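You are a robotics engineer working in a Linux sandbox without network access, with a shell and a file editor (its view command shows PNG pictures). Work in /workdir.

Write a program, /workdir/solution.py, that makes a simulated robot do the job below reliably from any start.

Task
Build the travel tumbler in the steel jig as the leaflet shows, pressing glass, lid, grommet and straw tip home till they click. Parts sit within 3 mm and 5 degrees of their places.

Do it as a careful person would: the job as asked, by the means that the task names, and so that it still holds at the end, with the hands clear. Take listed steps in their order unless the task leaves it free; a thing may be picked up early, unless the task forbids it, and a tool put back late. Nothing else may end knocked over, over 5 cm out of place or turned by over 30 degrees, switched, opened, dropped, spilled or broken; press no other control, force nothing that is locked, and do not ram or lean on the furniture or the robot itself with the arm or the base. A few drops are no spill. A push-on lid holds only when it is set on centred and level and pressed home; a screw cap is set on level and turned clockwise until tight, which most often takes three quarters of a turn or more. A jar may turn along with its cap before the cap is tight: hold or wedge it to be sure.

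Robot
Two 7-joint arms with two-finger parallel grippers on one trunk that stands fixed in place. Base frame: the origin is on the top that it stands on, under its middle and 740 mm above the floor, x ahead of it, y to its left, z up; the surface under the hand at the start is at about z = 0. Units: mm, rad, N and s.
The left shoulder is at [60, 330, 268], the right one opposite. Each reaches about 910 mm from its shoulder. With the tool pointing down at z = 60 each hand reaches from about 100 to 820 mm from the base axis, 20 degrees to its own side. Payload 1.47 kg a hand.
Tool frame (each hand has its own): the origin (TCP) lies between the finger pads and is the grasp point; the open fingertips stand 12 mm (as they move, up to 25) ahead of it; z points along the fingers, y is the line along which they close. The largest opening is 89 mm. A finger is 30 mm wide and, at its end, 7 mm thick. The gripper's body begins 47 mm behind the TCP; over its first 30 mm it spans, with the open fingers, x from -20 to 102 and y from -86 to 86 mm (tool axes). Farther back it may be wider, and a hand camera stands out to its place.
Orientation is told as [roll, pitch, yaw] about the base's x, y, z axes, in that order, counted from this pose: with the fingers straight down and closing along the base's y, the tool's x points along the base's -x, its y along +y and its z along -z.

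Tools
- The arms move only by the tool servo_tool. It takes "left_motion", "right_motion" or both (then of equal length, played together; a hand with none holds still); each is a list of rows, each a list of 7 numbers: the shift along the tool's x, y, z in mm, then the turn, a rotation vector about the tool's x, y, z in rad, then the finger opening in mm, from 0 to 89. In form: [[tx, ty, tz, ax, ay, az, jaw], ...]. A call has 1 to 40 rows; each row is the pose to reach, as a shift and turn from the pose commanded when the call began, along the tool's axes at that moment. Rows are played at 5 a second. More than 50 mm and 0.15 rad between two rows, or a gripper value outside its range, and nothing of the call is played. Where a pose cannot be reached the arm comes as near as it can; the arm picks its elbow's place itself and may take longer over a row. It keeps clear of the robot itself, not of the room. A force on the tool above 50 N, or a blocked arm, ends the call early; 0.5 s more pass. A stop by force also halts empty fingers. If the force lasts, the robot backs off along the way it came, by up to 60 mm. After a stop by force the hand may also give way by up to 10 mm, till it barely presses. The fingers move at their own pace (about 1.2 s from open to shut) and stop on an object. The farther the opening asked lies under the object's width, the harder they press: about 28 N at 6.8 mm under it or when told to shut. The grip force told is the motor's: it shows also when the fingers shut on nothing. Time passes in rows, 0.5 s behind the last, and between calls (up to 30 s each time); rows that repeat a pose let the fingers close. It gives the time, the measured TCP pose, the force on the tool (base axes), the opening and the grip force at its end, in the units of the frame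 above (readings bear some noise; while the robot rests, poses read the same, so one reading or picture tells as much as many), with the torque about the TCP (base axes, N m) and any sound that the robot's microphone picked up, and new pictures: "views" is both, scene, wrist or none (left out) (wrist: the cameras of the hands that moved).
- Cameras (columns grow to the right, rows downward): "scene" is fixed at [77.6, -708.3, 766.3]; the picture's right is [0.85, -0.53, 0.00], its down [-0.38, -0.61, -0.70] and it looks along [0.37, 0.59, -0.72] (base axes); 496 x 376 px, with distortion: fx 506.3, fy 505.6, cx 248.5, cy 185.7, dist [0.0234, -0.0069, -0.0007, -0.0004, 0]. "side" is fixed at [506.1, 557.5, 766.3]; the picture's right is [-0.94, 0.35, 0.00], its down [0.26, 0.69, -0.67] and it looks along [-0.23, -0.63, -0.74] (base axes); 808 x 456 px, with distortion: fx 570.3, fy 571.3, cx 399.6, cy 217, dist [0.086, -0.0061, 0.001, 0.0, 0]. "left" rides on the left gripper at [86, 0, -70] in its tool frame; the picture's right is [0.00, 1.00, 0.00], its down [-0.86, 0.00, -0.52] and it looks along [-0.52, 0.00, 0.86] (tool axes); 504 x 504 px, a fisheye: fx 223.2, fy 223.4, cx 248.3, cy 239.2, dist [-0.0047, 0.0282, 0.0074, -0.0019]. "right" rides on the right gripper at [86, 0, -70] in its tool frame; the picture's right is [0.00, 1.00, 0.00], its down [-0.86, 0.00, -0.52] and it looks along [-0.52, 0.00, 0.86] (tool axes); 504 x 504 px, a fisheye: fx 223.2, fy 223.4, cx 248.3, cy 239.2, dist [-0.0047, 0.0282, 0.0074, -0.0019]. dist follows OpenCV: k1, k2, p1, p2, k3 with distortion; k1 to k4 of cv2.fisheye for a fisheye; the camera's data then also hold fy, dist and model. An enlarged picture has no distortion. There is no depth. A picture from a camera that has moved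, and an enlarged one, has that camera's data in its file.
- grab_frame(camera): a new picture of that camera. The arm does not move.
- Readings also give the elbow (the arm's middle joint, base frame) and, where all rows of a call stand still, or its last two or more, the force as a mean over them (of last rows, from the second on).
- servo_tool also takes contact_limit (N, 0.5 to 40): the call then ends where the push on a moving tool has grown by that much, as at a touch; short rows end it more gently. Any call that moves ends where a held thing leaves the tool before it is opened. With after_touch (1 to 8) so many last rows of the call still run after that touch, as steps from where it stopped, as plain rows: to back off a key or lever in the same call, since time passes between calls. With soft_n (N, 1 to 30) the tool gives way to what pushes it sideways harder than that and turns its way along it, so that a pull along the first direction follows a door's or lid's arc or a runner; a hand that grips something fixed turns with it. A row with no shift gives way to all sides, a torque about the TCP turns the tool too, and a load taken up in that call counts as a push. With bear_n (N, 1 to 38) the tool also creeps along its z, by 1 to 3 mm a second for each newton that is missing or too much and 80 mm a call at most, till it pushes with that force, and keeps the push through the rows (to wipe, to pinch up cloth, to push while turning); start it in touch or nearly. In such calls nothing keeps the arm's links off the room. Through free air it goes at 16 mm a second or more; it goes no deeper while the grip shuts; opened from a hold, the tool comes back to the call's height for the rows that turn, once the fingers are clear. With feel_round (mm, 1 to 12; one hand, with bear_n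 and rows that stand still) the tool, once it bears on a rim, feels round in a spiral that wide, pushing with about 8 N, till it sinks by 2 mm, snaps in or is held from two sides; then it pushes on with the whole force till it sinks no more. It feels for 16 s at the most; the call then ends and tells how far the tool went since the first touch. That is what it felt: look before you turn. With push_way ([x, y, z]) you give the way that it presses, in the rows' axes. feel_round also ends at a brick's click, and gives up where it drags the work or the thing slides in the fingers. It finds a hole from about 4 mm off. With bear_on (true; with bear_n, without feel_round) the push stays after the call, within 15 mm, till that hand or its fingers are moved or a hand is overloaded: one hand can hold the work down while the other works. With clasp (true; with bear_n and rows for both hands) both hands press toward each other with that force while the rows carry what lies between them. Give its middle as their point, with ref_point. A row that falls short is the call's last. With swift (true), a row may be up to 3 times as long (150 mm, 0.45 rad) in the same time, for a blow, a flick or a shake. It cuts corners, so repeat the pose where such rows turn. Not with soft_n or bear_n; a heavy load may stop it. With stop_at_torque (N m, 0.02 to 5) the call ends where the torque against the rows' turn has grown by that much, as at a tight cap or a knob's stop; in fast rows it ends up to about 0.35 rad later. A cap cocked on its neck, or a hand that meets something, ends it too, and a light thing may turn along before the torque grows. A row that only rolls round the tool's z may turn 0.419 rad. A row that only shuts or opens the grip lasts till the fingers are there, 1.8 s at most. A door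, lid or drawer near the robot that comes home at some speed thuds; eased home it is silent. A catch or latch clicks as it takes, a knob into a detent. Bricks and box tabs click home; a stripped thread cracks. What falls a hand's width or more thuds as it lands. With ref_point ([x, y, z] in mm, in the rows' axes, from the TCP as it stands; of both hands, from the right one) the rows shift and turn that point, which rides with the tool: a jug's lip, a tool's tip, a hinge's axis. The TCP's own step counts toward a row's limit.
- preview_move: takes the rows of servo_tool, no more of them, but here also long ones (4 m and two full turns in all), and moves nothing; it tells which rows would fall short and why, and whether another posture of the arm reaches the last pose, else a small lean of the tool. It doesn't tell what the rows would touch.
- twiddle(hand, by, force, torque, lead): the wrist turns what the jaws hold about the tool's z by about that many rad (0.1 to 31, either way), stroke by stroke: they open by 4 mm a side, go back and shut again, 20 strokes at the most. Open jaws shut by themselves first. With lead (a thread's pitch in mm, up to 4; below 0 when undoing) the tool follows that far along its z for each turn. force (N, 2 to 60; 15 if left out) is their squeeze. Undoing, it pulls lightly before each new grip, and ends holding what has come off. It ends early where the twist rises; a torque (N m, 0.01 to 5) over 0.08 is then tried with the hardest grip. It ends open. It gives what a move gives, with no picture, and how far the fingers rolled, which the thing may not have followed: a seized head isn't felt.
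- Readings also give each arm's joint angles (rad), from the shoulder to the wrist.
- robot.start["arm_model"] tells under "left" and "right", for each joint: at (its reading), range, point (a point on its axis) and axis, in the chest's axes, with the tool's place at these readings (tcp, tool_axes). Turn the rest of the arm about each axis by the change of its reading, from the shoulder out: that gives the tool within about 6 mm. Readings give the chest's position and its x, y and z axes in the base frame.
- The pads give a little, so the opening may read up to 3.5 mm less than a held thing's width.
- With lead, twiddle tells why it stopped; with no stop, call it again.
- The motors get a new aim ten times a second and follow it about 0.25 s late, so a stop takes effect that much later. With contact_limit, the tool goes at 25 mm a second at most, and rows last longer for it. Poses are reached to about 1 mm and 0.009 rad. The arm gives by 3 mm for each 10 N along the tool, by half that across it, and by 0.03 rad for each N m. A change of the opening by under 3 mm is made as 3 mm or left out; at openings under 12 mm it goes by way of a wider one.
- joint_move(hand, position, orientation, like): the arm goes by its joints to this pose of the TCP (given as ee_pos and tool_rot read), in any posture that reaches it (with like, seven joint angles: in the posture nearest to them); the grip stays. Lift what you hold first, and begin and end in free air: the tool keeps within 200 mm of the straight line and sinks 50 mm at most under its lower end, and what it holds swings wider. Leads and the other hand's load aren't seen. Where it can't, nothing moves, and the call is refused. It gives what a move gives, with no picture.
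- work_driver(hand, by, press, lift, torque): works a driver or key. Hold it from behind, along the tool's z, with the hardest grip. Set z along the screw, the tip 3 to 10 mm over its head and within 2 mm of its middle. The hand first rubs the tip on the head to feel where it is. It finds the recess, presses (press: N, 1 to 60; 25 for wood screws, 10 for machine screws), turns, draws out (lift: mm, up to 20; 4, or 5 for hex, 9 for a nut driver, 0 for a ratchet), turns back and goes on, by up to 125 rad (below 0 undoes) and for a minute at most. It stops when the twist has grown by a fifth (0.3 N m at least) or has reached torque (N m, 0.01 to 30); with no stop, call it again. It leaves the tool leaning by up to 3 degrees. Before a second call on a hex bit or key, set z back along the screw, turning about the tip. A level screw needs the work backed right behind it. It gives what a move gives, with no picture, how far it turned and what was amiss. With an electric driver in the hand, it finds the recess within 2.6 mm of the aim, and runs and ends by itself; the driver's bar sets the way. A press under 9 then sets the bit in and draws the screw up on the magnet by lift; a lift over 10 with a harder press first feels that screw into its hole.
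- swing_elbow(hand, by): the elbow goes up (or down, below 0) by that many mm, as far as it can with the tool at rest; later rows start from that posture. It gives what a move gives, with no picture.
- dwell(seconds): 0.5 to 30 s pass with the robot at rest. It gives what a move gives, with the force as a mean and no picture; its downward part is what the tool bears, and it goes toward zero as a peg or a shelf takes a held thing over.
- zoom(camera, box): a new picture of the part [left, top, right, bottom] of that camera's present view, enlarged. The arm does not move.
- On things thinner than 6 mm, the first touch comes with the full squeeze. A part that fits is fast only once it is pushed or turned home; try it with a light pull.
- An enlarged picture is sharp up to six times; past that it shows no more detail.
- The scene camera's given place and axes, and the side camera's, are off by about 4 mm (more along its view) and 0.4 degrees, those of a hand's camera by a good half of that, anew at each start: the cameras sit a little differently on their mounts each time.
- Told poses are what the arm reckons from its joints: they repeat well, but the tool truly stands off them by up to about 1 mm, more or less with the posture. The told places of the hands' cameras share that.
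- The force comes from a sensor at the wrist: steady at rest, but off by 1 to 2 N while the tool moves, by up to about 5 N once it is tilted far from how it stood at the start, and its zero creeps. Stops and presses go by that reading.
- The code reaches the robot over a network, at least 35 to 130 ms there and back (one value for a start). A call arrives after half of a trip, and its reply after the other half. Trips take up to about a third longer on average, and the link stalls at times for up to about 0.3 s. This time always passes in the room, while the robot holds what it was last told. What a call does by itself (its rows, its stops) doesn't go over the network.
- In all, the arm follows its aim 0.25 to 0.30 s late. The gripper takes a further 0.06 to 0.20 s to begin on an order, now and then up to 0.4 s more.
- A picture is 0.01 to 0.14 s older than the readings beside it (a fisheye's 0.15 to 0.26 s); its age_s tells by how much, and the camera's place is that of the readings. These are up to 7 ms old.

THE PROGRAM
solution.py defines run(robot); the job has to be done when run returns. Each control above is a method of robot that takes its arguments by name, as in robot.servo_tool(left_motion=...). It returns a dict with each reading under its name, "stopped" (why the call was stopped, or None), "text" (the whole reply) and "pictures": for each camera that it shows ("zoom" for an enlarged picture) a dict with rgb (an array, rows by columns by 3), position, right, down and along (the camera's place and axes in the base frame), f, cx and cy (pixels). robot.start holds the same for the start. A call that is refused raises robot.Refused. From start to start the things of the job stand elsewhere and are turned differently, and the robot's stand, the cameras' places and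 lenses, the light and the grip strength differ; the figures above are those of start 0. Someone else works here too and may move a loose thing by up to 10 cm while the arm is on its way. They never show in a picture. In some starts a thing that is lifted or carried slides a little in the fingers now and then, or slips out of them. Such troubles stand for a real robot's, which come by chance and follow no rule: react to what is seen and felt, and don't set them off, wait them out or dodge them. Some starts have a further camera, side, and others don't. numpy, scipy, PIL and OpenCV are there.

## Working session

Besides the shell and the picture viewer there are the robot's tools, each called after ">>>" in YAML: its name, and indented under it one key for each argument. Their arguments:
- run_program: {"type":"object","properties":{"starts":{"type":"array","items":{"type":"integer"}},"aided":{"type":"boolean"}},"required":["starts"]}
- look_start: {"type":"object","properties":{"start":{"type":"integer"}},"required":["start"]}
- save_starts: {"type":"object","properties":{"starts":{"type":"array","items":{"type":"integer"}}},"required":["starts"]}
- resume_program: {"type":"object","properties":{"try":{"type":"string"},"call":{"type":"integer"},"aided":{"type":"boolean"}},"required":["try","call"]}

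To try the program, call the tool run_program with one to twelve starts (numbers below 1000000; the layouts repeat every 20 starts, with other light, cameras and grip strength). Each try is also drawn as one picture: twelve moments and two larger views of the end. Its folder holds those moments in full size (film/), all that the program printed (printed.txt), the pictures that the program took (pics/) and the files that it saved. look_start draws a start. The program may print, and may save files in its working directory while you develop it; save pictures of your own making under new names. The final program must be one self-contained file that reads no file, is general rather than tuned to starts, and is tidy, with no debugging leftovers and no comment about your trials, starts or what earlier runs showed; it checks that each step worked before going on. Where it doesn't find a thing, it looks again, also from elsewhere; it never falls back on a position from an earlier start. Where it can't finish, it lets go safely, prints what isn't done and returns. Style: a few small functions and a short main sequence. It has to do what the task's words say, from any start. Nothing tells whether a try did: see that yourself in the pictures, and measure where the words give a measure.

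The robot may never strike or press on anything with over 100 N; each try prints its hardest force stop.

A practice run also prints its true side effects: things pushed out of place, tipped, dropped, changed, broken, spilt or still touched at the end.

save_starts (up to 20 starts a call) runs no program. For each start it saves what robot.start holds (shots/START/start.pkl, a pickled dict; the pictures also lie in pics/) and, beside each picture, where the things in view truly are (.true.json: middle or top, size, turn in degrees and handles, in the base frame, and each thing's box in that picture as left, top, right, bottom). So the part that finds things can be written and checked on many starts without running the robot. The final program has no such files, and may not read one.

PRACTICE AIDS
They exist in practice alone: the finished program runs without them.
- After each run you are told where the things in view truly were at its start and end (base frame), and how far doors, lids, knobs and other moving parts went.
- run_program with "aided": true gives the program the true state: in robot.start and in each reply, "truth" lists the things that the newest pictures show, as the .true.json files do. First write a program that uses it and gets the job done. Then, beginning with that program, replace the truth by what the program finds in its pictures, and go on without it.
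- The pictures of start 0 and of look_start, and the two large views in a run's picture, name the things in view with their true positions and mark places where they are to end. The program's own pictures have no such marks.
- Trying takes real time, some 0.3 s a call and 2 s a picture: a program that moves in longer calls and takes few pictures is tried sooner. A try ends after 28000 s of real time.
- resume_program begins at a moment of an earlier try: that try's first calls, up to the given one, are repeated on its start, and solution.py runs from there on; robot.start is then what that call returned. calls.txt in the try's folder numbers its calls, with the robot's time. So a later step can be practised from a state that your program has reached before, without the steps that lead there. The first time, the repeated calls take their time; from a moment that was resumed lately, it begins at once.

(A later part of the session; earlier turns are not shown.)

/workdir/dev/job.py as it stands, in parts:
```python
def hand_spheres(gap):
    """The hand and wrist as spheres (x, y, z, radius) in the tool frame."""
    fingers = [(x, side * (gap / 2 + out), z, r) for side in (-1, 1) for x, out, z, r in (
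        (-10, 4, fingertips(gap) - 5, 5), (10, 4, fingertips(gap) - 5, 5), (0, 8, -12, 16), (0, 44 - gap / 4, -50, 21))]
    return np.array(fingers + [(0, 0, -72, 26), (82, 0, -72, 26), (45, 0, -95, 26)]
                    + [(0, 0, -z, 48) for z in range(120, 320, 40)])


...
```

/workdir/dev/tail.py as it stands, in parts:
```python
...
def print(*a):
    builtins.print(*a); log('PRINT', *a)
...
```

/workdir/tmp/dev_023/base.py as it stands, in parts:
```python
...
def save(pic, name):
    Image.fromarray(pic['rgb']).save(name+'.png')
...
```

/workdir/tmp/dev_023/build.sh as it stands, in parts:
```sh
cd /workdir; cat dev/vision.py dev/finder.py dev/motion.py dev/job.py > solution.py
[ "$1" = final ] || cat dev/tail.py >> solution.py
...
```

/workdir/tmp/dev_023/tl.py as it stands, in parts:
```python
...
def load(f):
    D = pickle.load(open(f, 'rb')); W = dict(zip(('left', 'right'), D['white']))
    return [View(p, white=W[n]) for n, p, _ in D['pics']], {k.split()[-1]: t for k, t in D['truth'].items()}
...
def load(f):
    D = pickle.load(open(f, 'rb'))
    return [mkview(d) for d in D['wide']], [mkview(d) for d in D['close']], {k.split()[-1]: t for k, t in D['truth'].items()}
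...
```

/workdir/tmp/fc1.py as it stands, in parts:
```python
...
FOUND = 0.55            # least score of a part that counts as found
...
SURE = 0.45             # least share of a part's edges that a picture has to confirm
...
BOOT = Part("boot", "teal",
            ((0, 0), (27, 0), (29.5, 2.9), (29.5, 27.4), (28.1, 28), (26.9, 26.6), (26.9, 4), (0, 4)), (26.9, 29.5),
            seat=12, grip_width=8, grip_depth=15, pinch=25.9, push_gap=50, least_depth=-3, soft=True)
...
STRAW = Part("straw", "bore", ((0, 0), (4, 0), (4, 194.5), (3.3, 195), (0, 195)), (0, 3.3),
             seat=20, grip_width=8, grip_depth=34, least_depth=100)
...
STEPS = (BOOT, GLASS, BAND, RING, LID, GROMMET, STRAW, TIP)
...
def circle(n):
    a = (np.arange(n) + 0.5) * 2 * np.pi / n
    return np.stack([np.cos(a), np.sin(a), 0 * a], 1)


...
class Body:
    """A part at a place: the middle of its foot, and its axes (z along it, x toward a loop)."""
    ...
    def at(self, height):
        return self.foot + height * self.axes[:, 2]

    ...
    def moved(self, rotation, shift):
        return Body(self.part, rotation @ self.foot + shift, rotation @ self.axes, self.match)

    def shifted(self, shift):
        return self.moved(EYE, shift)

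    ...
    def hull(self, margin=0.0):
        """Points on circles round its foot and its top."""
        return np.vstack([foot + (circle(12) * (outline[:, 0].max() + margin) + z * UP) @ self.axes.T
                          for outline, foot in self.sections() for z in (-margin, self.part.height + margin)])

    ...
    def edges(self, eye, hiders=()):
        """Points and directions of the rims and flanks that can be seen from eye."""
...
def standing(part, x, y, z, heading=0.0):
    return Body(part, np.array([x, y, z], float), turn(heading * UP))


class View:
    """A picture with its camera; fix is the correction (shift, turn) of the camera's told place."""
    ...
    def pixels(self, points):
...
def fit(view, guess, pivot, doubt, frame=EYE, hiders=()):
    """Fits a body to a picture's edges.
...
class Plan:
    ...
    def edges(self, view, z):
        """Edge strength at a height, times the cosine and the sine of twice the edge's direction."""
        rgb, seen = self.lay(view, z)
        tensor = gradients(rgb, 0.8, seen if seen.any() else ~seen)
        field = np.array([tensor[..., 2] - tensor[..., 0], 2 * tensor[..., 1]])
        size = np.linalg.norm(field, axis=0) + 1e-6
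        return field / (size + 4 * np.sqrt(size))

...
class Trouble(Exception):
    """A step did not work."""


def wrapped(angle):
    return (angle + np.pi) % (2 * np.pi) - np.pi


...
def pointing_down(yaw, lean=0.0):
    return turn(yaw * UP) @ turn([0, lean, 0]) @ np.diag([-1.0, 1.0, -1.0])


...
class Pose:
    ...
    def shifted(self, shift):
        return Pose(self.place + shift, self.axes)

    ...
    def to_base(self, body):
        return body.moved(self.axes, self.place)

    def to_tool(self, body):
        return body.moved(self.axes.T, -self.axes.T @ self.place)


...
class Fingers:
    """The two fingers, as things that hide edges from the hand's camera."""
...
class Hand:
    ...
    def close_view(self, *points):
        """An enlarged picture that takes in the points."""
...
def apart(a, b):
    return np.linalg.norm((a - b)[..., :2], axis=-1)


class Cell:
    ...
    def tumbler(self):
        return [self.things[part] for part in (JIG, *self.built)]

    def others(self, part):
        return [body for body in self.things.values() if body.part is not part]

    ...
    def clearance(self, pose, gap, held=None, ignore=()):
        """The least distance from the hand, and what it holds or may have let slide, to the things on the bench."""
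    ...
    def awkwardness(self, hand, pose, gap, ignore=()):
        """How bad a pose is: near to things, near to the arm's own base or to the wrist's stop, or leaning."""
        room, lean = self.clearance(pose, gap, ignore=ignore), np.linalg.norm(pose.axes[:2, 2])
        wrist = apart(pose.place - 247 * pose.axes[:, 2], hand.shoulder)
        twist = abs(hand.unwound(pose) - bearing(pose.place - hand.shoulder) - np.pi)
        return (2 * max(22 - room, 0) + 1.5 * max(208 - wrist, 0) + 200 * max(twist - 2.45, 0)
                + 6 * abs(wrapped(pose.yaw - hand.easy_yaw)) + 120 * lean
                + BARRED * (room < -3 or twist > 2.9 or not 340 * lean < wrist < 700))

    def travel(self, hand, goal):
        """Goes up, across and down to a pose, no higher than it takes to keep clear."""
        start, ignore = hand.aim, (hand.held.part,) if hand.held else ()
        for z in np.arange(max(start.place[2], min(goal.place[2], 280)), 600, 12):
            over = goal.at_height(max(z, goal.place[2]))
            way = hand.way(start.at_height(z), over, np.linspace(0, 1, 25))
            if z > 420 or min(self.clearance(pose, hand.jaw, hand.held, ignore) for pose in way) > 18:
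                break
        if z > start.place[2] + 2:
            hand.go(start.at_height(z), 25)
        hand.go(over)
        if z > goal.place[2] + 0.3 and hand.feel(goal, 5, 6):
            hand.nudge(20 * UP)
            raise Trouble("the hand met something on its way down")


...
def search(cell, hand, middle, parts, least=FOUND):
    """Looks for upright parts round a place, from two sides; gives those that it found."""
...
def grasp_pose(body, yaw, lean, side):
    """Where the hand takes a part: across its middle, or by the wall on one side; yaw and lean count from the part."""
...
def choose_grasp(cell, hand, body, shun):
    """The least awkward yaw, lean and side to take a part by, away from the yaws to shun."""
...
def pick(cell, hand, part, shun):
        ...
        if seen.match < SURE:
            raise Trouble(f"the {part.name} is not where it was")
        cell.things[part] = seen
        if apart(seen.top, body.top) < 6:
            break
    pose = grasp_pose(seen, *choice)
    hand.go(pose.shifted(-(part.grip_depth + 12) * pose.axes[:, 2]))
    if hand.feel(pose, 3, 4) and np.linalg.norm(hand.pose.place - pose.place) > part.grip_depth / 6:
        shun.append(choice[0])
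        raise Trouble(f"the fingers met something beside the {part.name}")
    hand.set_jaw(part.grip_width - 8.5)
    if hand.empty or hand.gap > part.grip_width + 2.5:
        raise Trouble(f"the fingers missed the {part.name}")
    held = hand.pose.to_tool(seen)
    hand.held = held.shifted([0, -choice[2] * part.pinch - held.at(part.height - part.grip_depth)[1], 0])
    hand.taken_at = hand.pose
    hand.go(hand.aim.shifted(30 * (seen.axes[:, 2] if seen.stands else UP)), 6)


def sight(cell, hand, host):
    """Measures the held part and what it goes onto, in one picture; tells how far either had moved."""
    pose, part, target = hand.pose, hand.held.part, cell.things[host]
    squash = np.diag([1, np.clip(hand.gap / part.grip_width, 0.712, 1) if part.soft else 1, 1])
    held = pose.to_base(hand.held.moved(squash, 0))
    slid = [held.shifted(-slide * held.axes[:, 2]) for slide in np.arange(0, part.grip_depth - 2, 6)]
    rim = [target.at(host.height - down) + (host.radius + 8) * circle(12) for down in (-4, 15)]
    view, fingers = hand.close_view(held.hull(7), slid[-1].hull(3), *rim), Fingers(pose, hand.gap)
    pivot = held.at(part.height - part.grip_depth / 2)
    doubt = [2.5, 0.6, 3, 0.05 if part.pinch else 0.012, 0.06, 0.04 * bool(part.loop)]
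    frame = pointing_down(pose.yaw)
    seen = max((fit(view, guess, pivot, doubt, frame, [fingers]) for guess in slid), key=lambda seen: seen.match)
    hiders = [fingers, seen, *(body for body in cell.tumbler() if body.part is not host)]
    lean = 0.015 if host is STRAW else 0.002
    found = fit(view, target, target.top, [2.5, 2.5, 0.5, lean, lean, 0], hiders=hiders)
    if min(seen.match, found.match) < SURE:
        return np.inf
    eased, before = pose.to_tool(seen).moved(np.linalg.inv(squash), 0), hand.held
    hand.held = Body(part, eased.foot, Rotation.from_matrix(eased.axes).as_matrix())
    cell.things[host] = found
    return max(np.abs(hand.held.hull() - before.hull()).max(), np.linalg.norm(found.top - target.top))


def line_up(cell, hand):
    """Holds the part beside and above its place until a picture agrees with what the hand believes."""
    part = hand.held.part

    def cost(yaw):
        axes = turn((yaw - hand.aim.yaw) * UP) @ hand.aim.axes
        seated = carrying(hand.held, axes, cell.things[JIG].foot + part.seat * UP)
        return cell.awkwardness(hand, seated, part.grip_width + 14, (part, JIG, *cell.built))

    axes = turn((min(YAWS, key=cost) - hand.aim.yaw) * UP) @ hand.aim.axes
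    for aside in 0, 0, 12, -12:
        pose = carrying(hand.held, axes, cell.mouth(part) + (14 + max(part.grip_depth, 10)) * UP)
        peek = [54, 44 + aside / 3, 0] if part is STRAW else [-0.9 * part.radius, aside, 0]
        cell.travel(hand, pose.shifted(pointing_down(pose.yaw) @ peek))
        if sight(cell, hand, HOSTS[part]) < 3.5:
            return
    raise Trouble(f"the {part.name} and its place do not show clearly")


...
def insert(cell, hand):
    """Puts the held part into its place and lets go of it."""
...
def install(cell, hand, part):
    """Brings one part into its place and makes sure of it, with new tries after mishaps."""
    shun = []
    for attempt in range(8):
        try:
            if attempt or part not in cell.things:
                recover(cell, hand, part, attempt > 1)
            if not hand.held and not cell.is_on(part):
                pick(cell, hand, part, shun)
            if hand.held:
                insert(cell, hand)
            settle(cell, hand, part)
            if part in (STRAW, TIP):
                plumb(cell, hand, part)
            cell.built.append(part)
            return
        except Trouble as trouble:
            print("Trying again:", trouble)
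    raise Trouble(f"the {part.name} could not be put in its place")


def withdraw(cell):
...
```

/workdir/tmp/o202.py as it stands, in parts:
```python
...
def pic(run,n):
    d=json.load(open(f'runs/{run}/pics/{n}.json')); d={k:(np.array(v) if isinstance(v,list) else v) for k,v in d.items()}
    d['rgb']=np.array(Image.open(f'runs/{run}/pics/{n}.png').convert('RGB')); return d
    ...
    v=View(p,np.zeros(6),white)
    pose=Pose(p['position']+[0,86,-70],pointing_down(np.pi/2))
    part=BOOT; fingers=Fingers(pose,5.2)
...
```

```bash
cd /workdir && cat >> tmp/o202.py <<'E'
p=pic(run,'081_zoom'); v=View(p,np.zeros(6),white)
pose=Pose(p['position']+[0,86,-70],pointing_down(np.pi/2)); fingers=Fingers(pose,5.2)
out=[]
best=None
for sq in (1,0.85,0.712,0.6):
  for z in (40,44,48):
    b=standing(BOOT,278,76,z); t=pose.to_tool(b); hh=pose.to_base(t.moved(np.diag([1,sq,1]),0))
    s=fit(v,hh,hh.at(20),[3,3,3,0.1,0.1,0],pointing_down(pose.yaw),[fingers]); print(sq,z,s.match,s.middle,np.degrees(s.tilt))
    if best is None or s.match>best.match: best=s
im=cv2.resize(p['rgb'],None,fx=2,fy=2,interpolation=cv2.INTER_CUBIC)
raw=im.copy()
for u in v.pixels(best.edges(v.eye,[fingers])[0]): cv2.circle(im,tuple(((u+.25)*2*16).astype(int)),16,(255,255,0),-1,cv2.LINE_AA,4)
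print(im.shape)
H=im.shape[0]
Image.fromarray(np.hstack([raw[int(.42*H):int(.92*H),int(.3*H):int(.8*H)],im[int(.42*H):int(.92*H),int(.3*H):int(.8*H)]])).save('tmp/o202.png')
E
python tmp/o202.py 2>&1 | tail -13| cut -c1-250
```

```text
1 40 0.6 [275.06  84.2   50.07] 4.638306624770514
1 44 0.4742857142857143 [272.66  78.39  56.12] 3.452103947515565
1 48 0.5321637426900585 [271.61  77.81  56.54] 1.196845154521283
0.85 40 0.6020942408376964 [274.03  75.54  59.14] 1.5108770384889405
0.85 44 0.73224043715847 [272.73  73.5   61.97] 0.24807505153120052
0.85 48 0.6902173913043478 [272.86  73.71  61.68] 0.15880558662010857
0.712 40 0.31901840490797545 [277.47  77.24  57.75] 4.979485134298737
0.712 44 0.31382978723404253 [274.52  73.8   62.64] 5.628667033197502
0.712 48 0.32085561497326204 [274.76  73.91  62.53] 6.3777923215561545
0.6 40 0.3286384976525822 [269.37  70.2   53.4 ] 15.360472009609621
0.6 44 0.2863636363636364 [268.57  68.97  56.68] 14.029830687082253
0.6 48 0.2548076923076923 [269.89  67.11  63.56] 6.3939626974439046
(1008, 1008, 3)
```

View /workdir/tmp/o202.png

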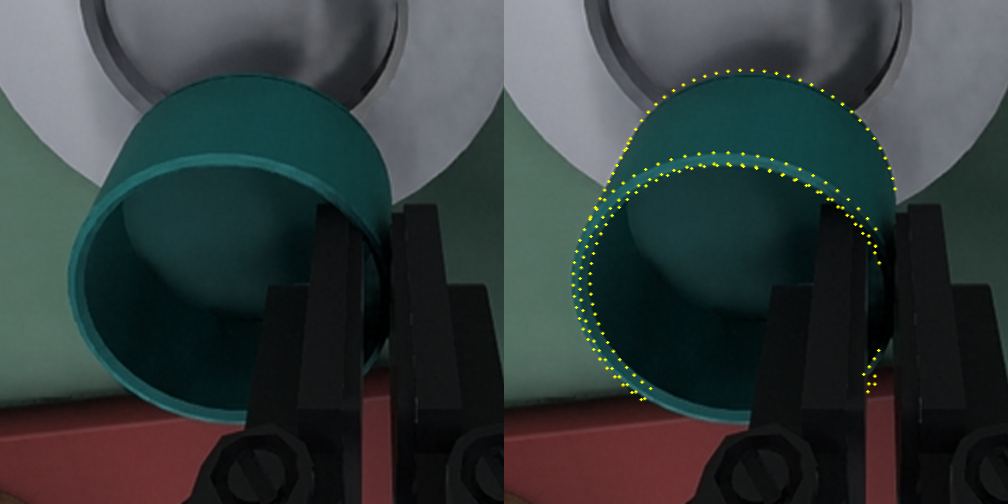

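```bash
cd /workdir && python - <<'E'
import glob,re
rows=[]
for f in sorted(glob.glob('runs/0[2-3]*_start*/log.txt')):
    L=open(f).read().splitlines(); gap=None
    for i,l in enumerate(L):
        m=re.search(r' gap ([\d.]+) ([\d.]+)',l)
        if m: gap=(float(m[1]),float(m[2]))
        if l.strip().startswith('> sight'):
            fits=[]
            for k in L[i+1:i+8]:
                if not k.strip().startswith('fit'): break
                fits.append(k.split())
            for nm in ('boot','grommet'):
                ms=[float(re.search(r'm(\d\.\d\d)',' '.join(x))[1]) for x in fits[:-1] if nm in x[:3]]
                if ms: rows.append((nm,gap,max(ms),f.split('/')[1]))
for nm in ('boot','grommet'):
    R=sorted(r for r in rows if r[0]==nm)
    print(nm,len(R))
    import collections
    d=collections.defaultdict(list)
    for r in R: d[round(r[1][0]*2)/2].append(r[2])
    for g in sorted(d): print('  gap',g,len(d[g]),'min %.2f med %.2f'%(min(d[g]),sorted(d[g])[len(d[g])//2]))
    print([ (r[1],r[2],r[3]) for r in R if r[2]<0.6][:20])
E
```

```text
boot 234
  gap 4.0 8 min 0.18 med 0.19
  gap 4.5 83 min 0.12 med 0.70
  gap 5.0 122 min 0.13 med 0.74
  gap 5.5 10 min 0.19 med 0.69
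  gap 51.5 1 min 0.85 med 0.85
  gap 52.0 7 min 0.74 med 0.78
  gap 52.5 3 min 0.72 med 0.80
[((4.0, 25.5), 0.21, '022_start12'), ((4.0, 25.7), 0.18, '022_start12'), ((4.0, 25.7), 0.19, '022_start12'), ((4.0, 25.8), 0.19, '022_start12'), ((4.0, 26.0), 0.19, '022_start12'), ((4.0, 26.5), 0.18, '022_start12'), ((4.3, 25.8), 0.19, '022_start12'), ((4.3, 25.8), 0.26, '022_start7'), ((4.3, 25.9), 0.22, '022_start7'), ((4.3, 25.9), 0.27, '022_start7'), ((4.3, 26.0), 0.21, '022_start12'), ((4.3, 26.0), 0.25, '022_start7'), ((4.3, 26.1), 0.26, '022_start7'), ((4.3, 26.2), 0.27, '022_start7'), ((4.3, 26.3), 0.2, '022_start12'), ((4.3, 26.5), 0.22, '022_start12'), ((4.4, 25.6), 0.28, '022_start11'), ((4.4, 25.9), 0.21, '022_start4'), ((4.4, 26.0), 0.2, '022_start4'), ((4.4, 26.1), 0.24, '022_start11')]
grommet 81
  gap 18.5 23 min 0.71 med 0.82
  gap 19.0 43 min 0.72 med 0.83
  gap 19.5 15 min 0.74 med 0.87
[]
```

```bash
cd /workdir && python - <<'E'
import glob,re,collections
rows=[]
for f in sorted(glob.glob('runs/02[4-9]*_start*/log.txt')+glob.glob('runs/03*_start*/log.txt')):
    L=open(f).read().splitlines(); gap=None
    for i,l in enumerate(L):
        m=re.search(r' gap ([\d.]+) ([\d.]+)',l)
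        if m: gap=(float(m[1]),float(m[2]))
        if l.strip().startswith('> sight'):
            fits=[]
            for k in L[i+1:i+8]:
                if not k.strip().startswith('fit'): break
                fits.append(k.split())
            nm=' '.join(fits[0][1:3]) if fits else ''
            ms=[float(re.search(r'm(\d\.\d\d)',' '.join(x))[1]) for x in fits]
            if ms: rows.append((nm.split(' m')[0],gap,max(ms[:-1]),ms[-1],f.split('/')[1]))
d=collections.defaultdict(list)
for r in rows: d[r[0]].append(r)
for nm,R in d.items():
    a=sorted(r[2] for r in R); b=sorted(r[3] for r in R)
    print(nm,len(R),'held min/5%%/med %.2f %.2f %.2f'%(a[0],a[len(a)//20],a[len(a)//2]),'host %.2f %.2f %.2f'%(b[0],b[len(b)//20],b[len(b)//2]))
print(sorted((r[2],r[1],r[4]) for r in d['boot'])[:14])
E
```

```text
boot 102 held min/5%/med 0.61 0.68 0.78 host 0.82 0.84 0.90
glass 87 held min/5%/med 0.70 0.73 0.80 host 0.75 0.77 0.85
cork band 84 held min/5%/med 0.72 0.78 0.83 host 0.78 0.82 0.86
carry ring 73 held min/5%/med 0.77 0.78 0.81 host 0.77 0.84 0.90
lid 67 held min/5%/med 0.68 0.76 0.85 host 0.66 0.70 0.83
grommet 65 held min/5%/med 0.72 0.74 0.83 host 0.74 0.78 0.87
straw 77 held min/5%/med 0.73 0.78 0.89 host 0.66 0.68 0.77
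straw tip 66 held min/5%/med 0.59 0.70 0.87 host 0.00 0.74 0.83
[(0.61, (4.8, 26.1), '032_start122'), (0.64, (5.0, 26.0), '032_start123'), (0.66, (4.4, 25.8), '037_start162'), (0.66, (5.0, 26.6), '032_start123'), (0.67, (5.1, 26.5), '030_start67'), (0.68, (4.3, 25.7), '026_start61'), (0.68, (4.4, 25.5), '035_start143'), (0.68, (4.7, 26.1), '024_start37'), (0.69, (4.3, 26.5), '026_start61'), (0.69, (4.7, 25.8), '039_start202'), (0.69, (5.3, 26.5), '037_start154'), (0.7, (4.3, 26.3), '032_start121'), (0.7, (4.9, 27.0), '024_start35'), (0.71, (4.3, 26.2), '035_start144')]
```

>>> resume_program:
  try: "038_start202"
  call: 76
  aided: true

```text
start 202: the program ran to its end; ended at 163 s after 1 calls; force stops 0; side effects: none; picture: runs/043_start202/film.png
truly, at the start (base frame, mm): steel jig middle [278.0, 48.0, 11.0], turned -41.0 degrees; silicone boot middle [286.0, 234.0, 19.0], turned 100.0 degrees; cork band middle [394.0, 252.0, 26.0], turned 100.0 degrees; carry ring middle [270.0, 325.0, 11.0], turned 160.0 degrees; long steel straw middle [391.0, -249.0, 103.0], turned 88.0 degrees; slim tumbler glass middle [379.0, 345.0, 70.0], turned 100.0 degrees; tumbler lid middle [393.0, -157.0, 19.0], turned 88.0 degrees; straw grommet middle [283.0, -154.0, 15.0], turned 88.0 degrees; straw tip middle [281.0, -246.0, 21.0], turned 88.0 degrees; red lid tray middle [337.0, -202.0, 15.0], turned -92.0 degrees; tumbler leaflet middle [591.0, 15.0, 133.0], turned -85.0 degrees; tea towel middle [490.0, -499.0, 23.0], its own corners [[623.0, -412.0, 22.0], [606.0, -496.0, 1.0], [393.0, -536.0, 1.0], [514.0, -472.0, 45.0]], 24% lying open; red body tray middle [332.0, 289.0, 7.0], turned -80.0 degrees
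truly, at the end (base frame, mm): steel jig middle [278.0, 48.0, 11.0], turned -41.0 degrees; silicone boot middle [261.0, 220.0, 19.0], turned 118.0 degrees; cork band middle [394.0, 252.0, 26.0], turned 100.0 degrees; carry ring middle [270.0, 325.0, 11.0], turned 160.0 degrees; long steel straw middle [391.0, -249.0, 103.0], turned 88.0 degrees; slim tumbler glass middle [379.0, 345.0, 70.0], turned 100.0 degrees; tumbler lid middle [393.0, -157.0, 19.0], turned 88.0 degrees; straw grommet middle [283.0, -154.0, 15.0], turned 88.0 degrees; straw tip middle [281.0, -246.0, 21.0], turned 88.0 degrees; red body tray middle [332.0, 289.0, 7.0], turned -80.0 degrees; tea towel middle [490.0, -499.0, 23.0], its own corners [[623.0, -412.0, 22.0], [606.0, -496.0, 1.0], [393.0, -536.0, 1.0], [514.0, -472.0, 45.0]], 24% lying open; tumbler leaflet middle [591.0, 15.0, 133.0], turned -85.0 degrees; red lid tray middle [337.0, -202.0, 15.0], turned -92.0 degrees
{'time_s': 162.8, 'left_ee_pos': [259.5, 232.7, 252.0], 'left_tool_rot': [0.002, 0.003, 1.572], 'left_finger_gap': 29.9, 'left_grip_force': 0.1, 'stopped': None}
['time_s: 162.8', 'heard: thud']
{'name': 'silicone boot', 'centre': [261.0, 220.0, 19.0], 'yaw': 118.0, 'tilt': 0}
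```

```bash
cd /workdir && rm -rf tmp/dev_038 && cp -r dev tmp/dev_038 && python - <<'E'
import re
def sub(path, old, new):
    s=open(path).read(); assert s.count(old)==1,(path,old,s.count(old)); open(path,'w').write(s.replace(old,new))
J,M='dev/job.py','dev/motion.py'
s=open(J).read()
a=s.index('def sight(cell'); b=s.index('def line_up(')
new='''def slid(body):
    """A held part where it is thought to be, and where it would be if it had slid in the fingers."""
    return [body.shifted(-slide * body.axes[:, 2]) for slide in np.arange(0, body.part.grip_depth - 2, 6)]


def measure_held(hand, view):
    """The held part as a picture shows it, and in the tool frame as it would be unsquashed."""
    pose, part, results = hand.pose, hand.held.part, []
    doubt = [2.5, 0.6, 3, 0.05 if part.pinch else 0.012, 0.06, 0.04 * bool(part.loop)]
    widths = (np.clip(hand.gap / part.grip_width, 0.712, 1), *np.linspace(0.72, 1, 8)) if part.soft else (1,)
    for squash in (np.diag([1, width, 1]) for width in widths):
        held = pose.to_base(hand.held.moved(squash, 0))
        pivot = held.at(part.height - part.grip_depth / 2)
        for guess in slid(held):
            seen = fit(view, guess, pivot, doubt, pointing_down(pose.yaw), [Fingers(pose, hand.gap)])
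            results.append((seen, pose.to_tool(seen).moved(np.linalg.inv(squash), 0)))
        if any(seen.match > FOUND for seen, _ in results):
            break
    return max(results, key=lambda result: result[0].match)


def sight(cell, hand, host):
    """Measures the held part and what it goes onto, in one picture; tells how far either had moved."""
    before, held, target = hand.held, hand.pose.to_base(hand.held), cell.things[host]
    rim = [target.at(host.height - down) + (host.radius + 8) * circle(12) for down in (-4, 15)]
    view = hand.close_view(held.hull(7), slid(held)[-1].hull(3), *rim)
    seen, eased = measure_held(hand, view)
    hiders = [Fingers(hand.pose, hand.gap), seen, *(body for body in cell.tumbler() if body.part is not host)]
    lean = 0.015 if host is STRAW else 0.002
    found = fit(view, target, target.top, [2.5, 2.5, 0.5, lean, lean, 0], hiders=hiders)
    if min(seen.match, found.match) < SURE:
        return np.inf
    hand.held = Body(held.part, eased.foot, Rotation.from_matrix(eased.axes).as_matrix())
    cell.things[host] = found
    return max(np.abs(hand.held.hull() - before.hull()).max(), np.linalg.norm(found.top - target.top))


'''
open(J,'w').write(s[:a]+new+s[b:])
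sub(M,'''    """A step did not work."""
''','''    """A step did not work."""


class Bump(Trouble):
    """The hand met something where it expected free air."""
''')
for p in (J,M):
    s=open(p).read()
    s=s.replace('raise Trouble("the hand met something on its way down")','raise Bump("the hand met something on its way down")')
    s=s.replace('''        shun.append(choice[0])
        raise Trouble(f"the fingers met''','''        raise Bump(f"the fingers met''')
    s=s.replace('''            print("Trying again:", trouble)
''','''            print("Trying again:", trouble)
            if isinstance(trouble, Bump):
                shun.append(hand.aim.yaw)
''')
    s=s.replace("return (2 * max(22 - room, 0) + 1.5 * max(208 - wrist, 0) + 200 * max(twist - 2.45, 0)\n                + 6 * abs(wrapped(pose.yaw - hand.easy_yaw)) + 120 * lean",
                "return (2 * max(22 - room, 0) + 6 * max(8 - room, 0) + 1.5 * max(208 - wrist, 0)\n                + 200 * max(twist - 2.45, 0) + 6 * abs(wrapped(pose.yaw - hand.easy_yaw)) + 120 * lean")
    open(p,'w').write(s)
E
sh dev/build.sh final; diff tmp/fc1.py solution.py | grep -c '^[<>]'; grep -n "Bump\|8 - room" solution.py; cp solution.py tmp/fc2.py
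cat > tmp/o_grasp.py <<'E'
import sys, glob, json; sys.path.insert(0,'tmp')
import numpy as np, fc1, fc2
np.set_printoptions(precision=2, suppress=True)
names={'boot':'BOOT','glass':'GLASS','band':'BAND','ring':'RING','lid':'LID','grommet':'GROMMET','straw':'STRAW','tip':'TIP','jig':'JIG'}
def layout(d):
    T={}
    for f in glob.glob(d+'/**/*.true.json',recursive=True):
        j=json.load(open(f)); j=j if isinstance(j,list) else j.get('things',j)
        for t in j: T[t['name'].split()[-1]]=t
    return T
def cell_of(m,T,step,move=None):
    c=object.__new__(m.Cell); c.things={}; c.built=list(m.STEPS[:step])
    jig=np.array(T['jig']['centre'])
    lf=T['leaflet']; a=np.radians(lf['yaw']); al=-np.array([np.cos(a),np.sin(a),0]); mid=np.array(lf['centre'])*[1,1,0]-45*np.cross(al,m.UP)
    c.leaflet=np.array([mid-220*al,mid+220*al])
    for k,n in names.items():
        p=getattr(m,n); t=T[k]; a=np.radians(t['yaw']); xy=np.array(t['centre'][:2])-11.5*np.array([np.cos(a),np.sin(a)])*(k=='ring')
        if p in c.built: c.things[p]=m.standing(p,*jig[:2],p.seat,-np.pi/2)
        else: c.things[p]=m.standing(p,*(xy+(move if move is not None and p is m.STEPS[step] else 0)),0 if k=='jig' else 5,a)
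    h=object.__new__(m.Hand); h.side=1 if step<4 else -1; h.shoulder=np.array([60,330.*h.side,268]); h.easy_yaw=h.side*np.pi/2; h.jaw=m.STEPS[step].grip_width+22
    return c,h
def choose(m,T,step,move=None):
    c,h=cell_of(m,T,step,move); b=c.things[m.STEPS[step]]
    ch=m.choose_grasp(c,h,b,[]); pose=m.grasp_pose(b,*ch)
    return np.array(ch),c.clearance(pose,h.jaw,ignore=(b.part,)),m.apart(pose.place-247*pose.axes[:,2],h.shoulder)
if __name__=='__main__':
    D=sorted(glob.glob('shots/*'))[:20]; print(len(D))
    for d in D:
        T=layout(d)
        if not all(k in T for k in list(names)+['leaflet']): print(d,'lacks'); continue
        for s in range(8):
            a,b=choose(fc1,T,s),choose(fc2,T,s)
            if not np.allclose(a[0],b[0]) or a[1]<8: print(d,fc1.STEPS[s].name,a[0],'%.0f %.0f'%a[1:],'->',b[0],'%.0f %.0f'%b[1:])
        if d.endswith('/9'):
            mv=np.array([319,-356])-np.array(T['lid']['centre'][:2]); print('209',choose(fc1,T,4,mv),choose(fc2,T,4,mv))
E
ls shots | tr '\n' ' '; timeout 550 python tmp/o_grasp.py
```

```text
53
501:class Bump(Trouble):
765:        return (2 * max(22 - room, 0) + 6 * max(8 - room, 0) + 1.5 * max(208 - wrist, 0)
782:            raise Bump("the hand met something on its way down")
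974:        raise Bump(f"the fingers met something beside the {part.name}")
1241:            if isinstance(trouble, Bump):
0 1 10 11 12 13 14 15 16 17 18 19 2 3 4 5 6 7 8 9 20
209 (array([ 4.97, -0.2 ,  0.  ]), np.float64(12.76202164715469), np.float64(246.49933526667945)) (array([ 4.97, -0.2 ,  0.  ]), np.float64(12.76202164715469), np.float64(246.49933526667945))
```

```bash
cd /workdir && cat > tmp/o202b.py <<'E'
import sys, json, time, types; sys.path.insert(0,'tmp')
from fc2 import *
from PIL import Image
np.set_printoptions(precision=2, suppress=True)
def pic(run,n):
    d=json.load(open(f'runs/{run}/pics/{n}.json')); d={k:(np.array(v) if isinstance(v,list) else v) for k,v in d.items()}
    d['rgb']=np.array(Image.open(f'runs/{run}/pics/{n}.png').convert('RGB')); return d
run='038_start202'
f=pic(run,'000_left'); h=np.median(f['rgb'][420:470,170:330],axis=(0,1)); white=h/h.mean()
for n in ('081','086','088'):
    p=pic(run,n+'_zoom'); v=View(p,np.array([-1.5,0.5,0,0,0,0]),white)
    pose=Pose(p['position']+[0,86,-70],pointing_down(np.pi/2))
    held=pose.to_tool(standing(BOOT,pose.place[0]+25.9,pose.place[1],pose.place[2]-25.2-13))
    hand=types.SimpleNamespace(pose=pose,held=held,gap=5.2)
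    t=time.process_time(); seen,eased=measure_held(hand,v)
    print(n,'m%.2f'%seen.match,seen.middle,pose.to_base(eased).middle,'expected',pose.to_base(held).middle,np.degrees(seen.tilt),'%.1fs'%(time.process_time()-t))
E
python tmp/o202b.py; cat > tmp/o_grasp2.py <<'E'
import sys; sys.path.insert(0,'tmp')
from o_grasp import *
from multiprocessing import Pool
def one(i):
    r=np.random.default_rng(i); T=layout('shots/%d'%(i%20)); s=[0,2,3,4,5,4][i%6]
    for _ in range(100):
        mv=r.uniform(40,100)*fc1.circle(36)[r.integers(36),:2]; c,h=cell_of(fc1,T,s,mv); b=c.things[fc1.STEPS[s]]
        tray=np.array(T['tray']['centre']) 
        d=min(fc1.apart(o.foot,b.foot)-max(o.part.radius,13)-b.part.radius for o in c.others(b.part))
        if 1<d<25: break
    else: return None
    a,b=choose(fc1,T,s,mv),choose(fc2,T,s,mv)
    return fc1.STEPS[s].name,a,b
with Pool(4) as P: R=[r for r in P.map(one,range(120)) if r]
print(len(R),'room<4 old',sum(r[1][1]<4 for r in R),'new',sum(r[2][1]<4 for r in R))
for n,a,b in R:
    if not np.allclose(a[0],b[0]): print(n,a[0],'%.0f %.0f'%a[1:],'->',b[0],'%.0f %.0f'%b[1:])
E
timeout 500 python tmp/o_grasp2.py | head -40
```

```text
081 m0.63 [274.16  73.17  62.72] [278.29  73.17  62.72] expected [278.4  74.8  66. ] 0.860717475939203 6.1s
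086 m0.58 [262.15  74.1   64.09] [266.22  74.1   64.09] expected [266.7  75.9  66.1] 0.20925449466599622 6.1s
088 m0.60 [285.96  74.47  63.31] [290.09  74.47  63.31] expected [290.2  75.6  66.7] 0.3582052651439142 6.1s
100 room<4 old 0 new 0
```

```bash
cd /workdir && grep -h "likeliest straw \[" runs/039_start209/log.txt; grep -h "fit straw m" runs/039_start209/log.txt | head -2 | cut -c1-200; cat > tmp/o3.py <<'E'
import sys; sys.path.insert(0,'tmp')
from o_grasp import *
T=layout('shots/9'); m=fc2
mv=np.array([319,-356])-np.array(T['lid']['centre'][:2]); c,h=cell_of(m,T,4,mv); b=c.things[m.LID]
for ch in ((5.498,-0.1,0),(5.498,-0.2,0),(4.97,-0.2,0),(4.97,-0.1,0),(5.236,-0.2,0),(5.236,-0.1,0)):
    p=m.grasp_pose(b,*ch); print(ch,p.place,c.clearance(p,h.jaw,ignore=(m.LID,)),c.awkwardness(h,p,h.jaw,(m.LID,)))
E
python tmp/o3.py; python - <<'E'
import glob,re
import numpy as np
E=[]
for f in sorted(glob.glob('/workdir/runs/03*_start*/log.txt')):
    s=open(f).read()
    a=re.search(r'likeliest straw \[ *([-\d.]+) +([-\d.]+)',s); b=re.search(r'fit straw m[\d.]+ mid \[ *([-\d.]+) +([-\d.]+) +[-\d.]+ *\] moved.*?tilt \[ *([-\d.]+) +([-\d.]+)',s)
    if a and b:
        mid=np.array([float(b[1]),float(b[2])]); top=mid+97*np.radians([float(b[3]),float(b[4])]); E.append(np.r_[np.array([float(a[1]),float(a[2])])-top, top-mid])
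E=np.array(E); print(len(E),E.mean(0),np.abs(E).max(0),np.sort(np.linalg.norm(E[:,:2],axis=1))[-6:])
E
```

```text
  likeliest straw [ 357. -374.    0.] 0.68
   fit straw m0.89 mid [ 356.6 -375.2  102.5] moved [-0.4 -1.2 -0. ] tilt [-0.1  0.1]  ERR [-0.4 -0.2 -0.5] T 0 96.0 #246 0.1s
   fit straw m0.89 mid [ 356.6 -376.8   98. ] moved [-0.4 -2.8  0.5] tilt [-0.  -0.8]  ERR [-0.4 -1.8 -5. ] T 0 96.0 #246 0.1s
(5.498, -0.1, 0) [ 317.44 -354.44   35.02] 4.126546398931048 75.89186896905338
(5.498, -0.2, 0) [ 315.89 -352.89   34.69] 12.530784624849264 47.49241656340068
(4.97, -0.2, 0) [ 317.88 -351.75   34.69] 12.703839534790596 43.97830674351802
(4.97, -0.1, 0) [ 318.44 -353.86   35.02] 0.9382234915807075 98.01988818266558
(5.236, -0.2, 0) [ 316.8  -352.19   34.69] 9.395513275918244 52.190959261262726
(5.236, -0.1, 0) [ 317.9  -354.09   35.02] 2.885932146188985 84.03421894579935
48 [-0.14806314  0.00435209 -0.0352702   0.34564791] [4.96929694 4.56929694 0.16929694 2.03156325] [4.27047759 4.40576561 4.44868555 4.49444101 4.57913469 4.99518419]
```

```bash
cd /workdir && ls runs/040_start209/pics | grep png | tail -8; python - <<'E'
import sys, json, glob; sys.path.insert(0,'tmp')
from fc2 import *
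from PIL import Image
fs=sorted(glob.glob('runs/040_start209/pics/*side.png'))[-1:]+sorted(glob.glob('runs/040_start209/pics/*scene.png'))[-1:]
pose=Pose(np.array([317.5,-353.1,113.8]),Rotation.from_euler('xyz',[0.003,-0.099,-0.791]).as_matrix()@pointing_down(0))
out=[]
for f in fs:
    d=json.load(open(f[:-3]+'json')); d={k:(np.array(v) if isinstance(v,list) else v) for k,v in d.items()}
    d['rgb']=np.array(Image.open(f).convert('RGB')); v=View(d)
    c=v.pixels(pose.place+[0,0,70]); print(f,c)
    im=cv2.resize(d['rgb'],None,fx=4,fy=4,interpolation=cv2.INTER_CUBIC)
    for z in (-80,-120,-160):
        for u in v.pixels(pose.place+(48*circle(40)+z*UP)@pose.axes.T): cv2.circle(im,tuple(((u+.37)*4).astype(int)),1,(255,255,0),-1)
    for u in v.pixels(np.array([[357,-375,z] for z in range(0,201,10)])): cv2.circle(im,tuple(((u+.37)*4).astype(int)),1,(0,255,255),-1)
    im=np.pad(im,((600,600),(600,600),(0,0))); x,y=(c*4+600).astype(int); out.append(im[y-300:y+300,x-300:x+300])
Image.fromarray(np.hstack(out)).save('tmp/o209.png')
E
```

```text
223_right.png
224_scene.png
225_side.png
runs/040_start209/pics/225_side.png [483.04782135 282.63048952]
runs/040_start209/pics/224_scene.png [208.07913465 110.68844353]
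```

View /workdir/tmp/o209.png

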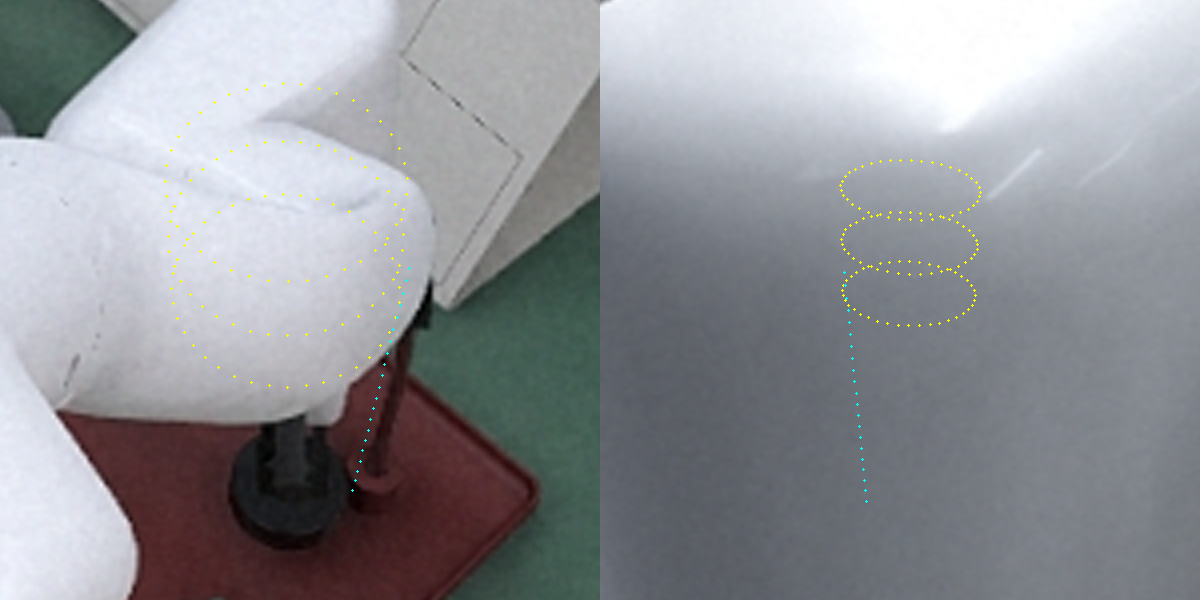

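```bash
cd /workdir && grep -n "range(120, 320, 40)" dev/*.py && sed -i 's/range(120, 320, 40)/range(90, 320, 30)/' dev/motion.py dev/job.py && sh dev/build.sh final && cp solution.py tmp/fc2.py && timeout 500 python tmp/o_grasp.py && python tmp/o3.py && timeout 500 python tmp/o_grasp2.py | head -30; md5sum solution.py
```

```text
dev/job.py:8:                    + [(0, 0, -z, 48) for z in range(120, 320, 40)])
20
209 (array([ 4.97, -0.2 ,  0.  ]), np.float64(12.76202164715469), np.float64(246.49933526667945)) (array([ 5.5, -0.2,  0. ]), np.float64(12.007163111400821), np.float64(221.50782439860282))
(5.498, -0.1, 0) [ 317.44 -354.44   35.02] 1.2233231939338012 99.11765460903133
(5.498, -0.2, 0) [ 315.89 -352.89   34.69] 12.008158047829433 48.53766971744035
(4.97, -0.2, 0) [ 317.88 -351.75   34.69] 7.591244241987049 56.65603187720282
(4.97, -0.1, 0) [ 318.44 -353.86   35.02] -1.419493390369695 116.8816232382688
(5.236, -0.2, 0) [ 316.8  -352.19   34.69] 9.395513275918244 52.190959261262726
(5.236, -0.1, 0) [ 317.9  -354.09   35.02] 0.19261458788883346 105.58075941220056
100 room<4 old 0 new 0
lid [ 4.45 -0.2   0.  ] 26 384 -> [ 4.19 -0.2   0.  ] 23 394
lid [ 4.71 -0.1   0.  ] 17 347 -> [ 4.71 -0.2   0.  ] 25 358
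lid [ 3.93 -0.2   0.  ] 21 419 -> [ 3.67 -0.2   0.  ] 16 428
lid [ 4.71 -0.2   0.  ] 27 401 -> [ 4.45 -0.2   0.  ] 22 413
lid [ 4.45 -0.2   0.  ] 22 365 -> [ 4.71 -0.2   0.  ] 15 354
lid [ 4.97 -0.2   0.  ] 21 307 -> [ 4.71 -0.2   0.  ] 14 320
lid [ 4.71 -0.2   0.  ] 23 357 -> [ 4.45 -0.2   0.  ] 19 368
grommet [ 1.57 -0.2   0.  ] 21 301 -> [ 1.83 -0.2   0.  ] 9 313
lid [ 1.31 -0.2   0.  ] 22 337 -> [ 1.83 -0.2   0.  ] 13 364
759313257b609643bf921a582f55b87a  solution.py
```

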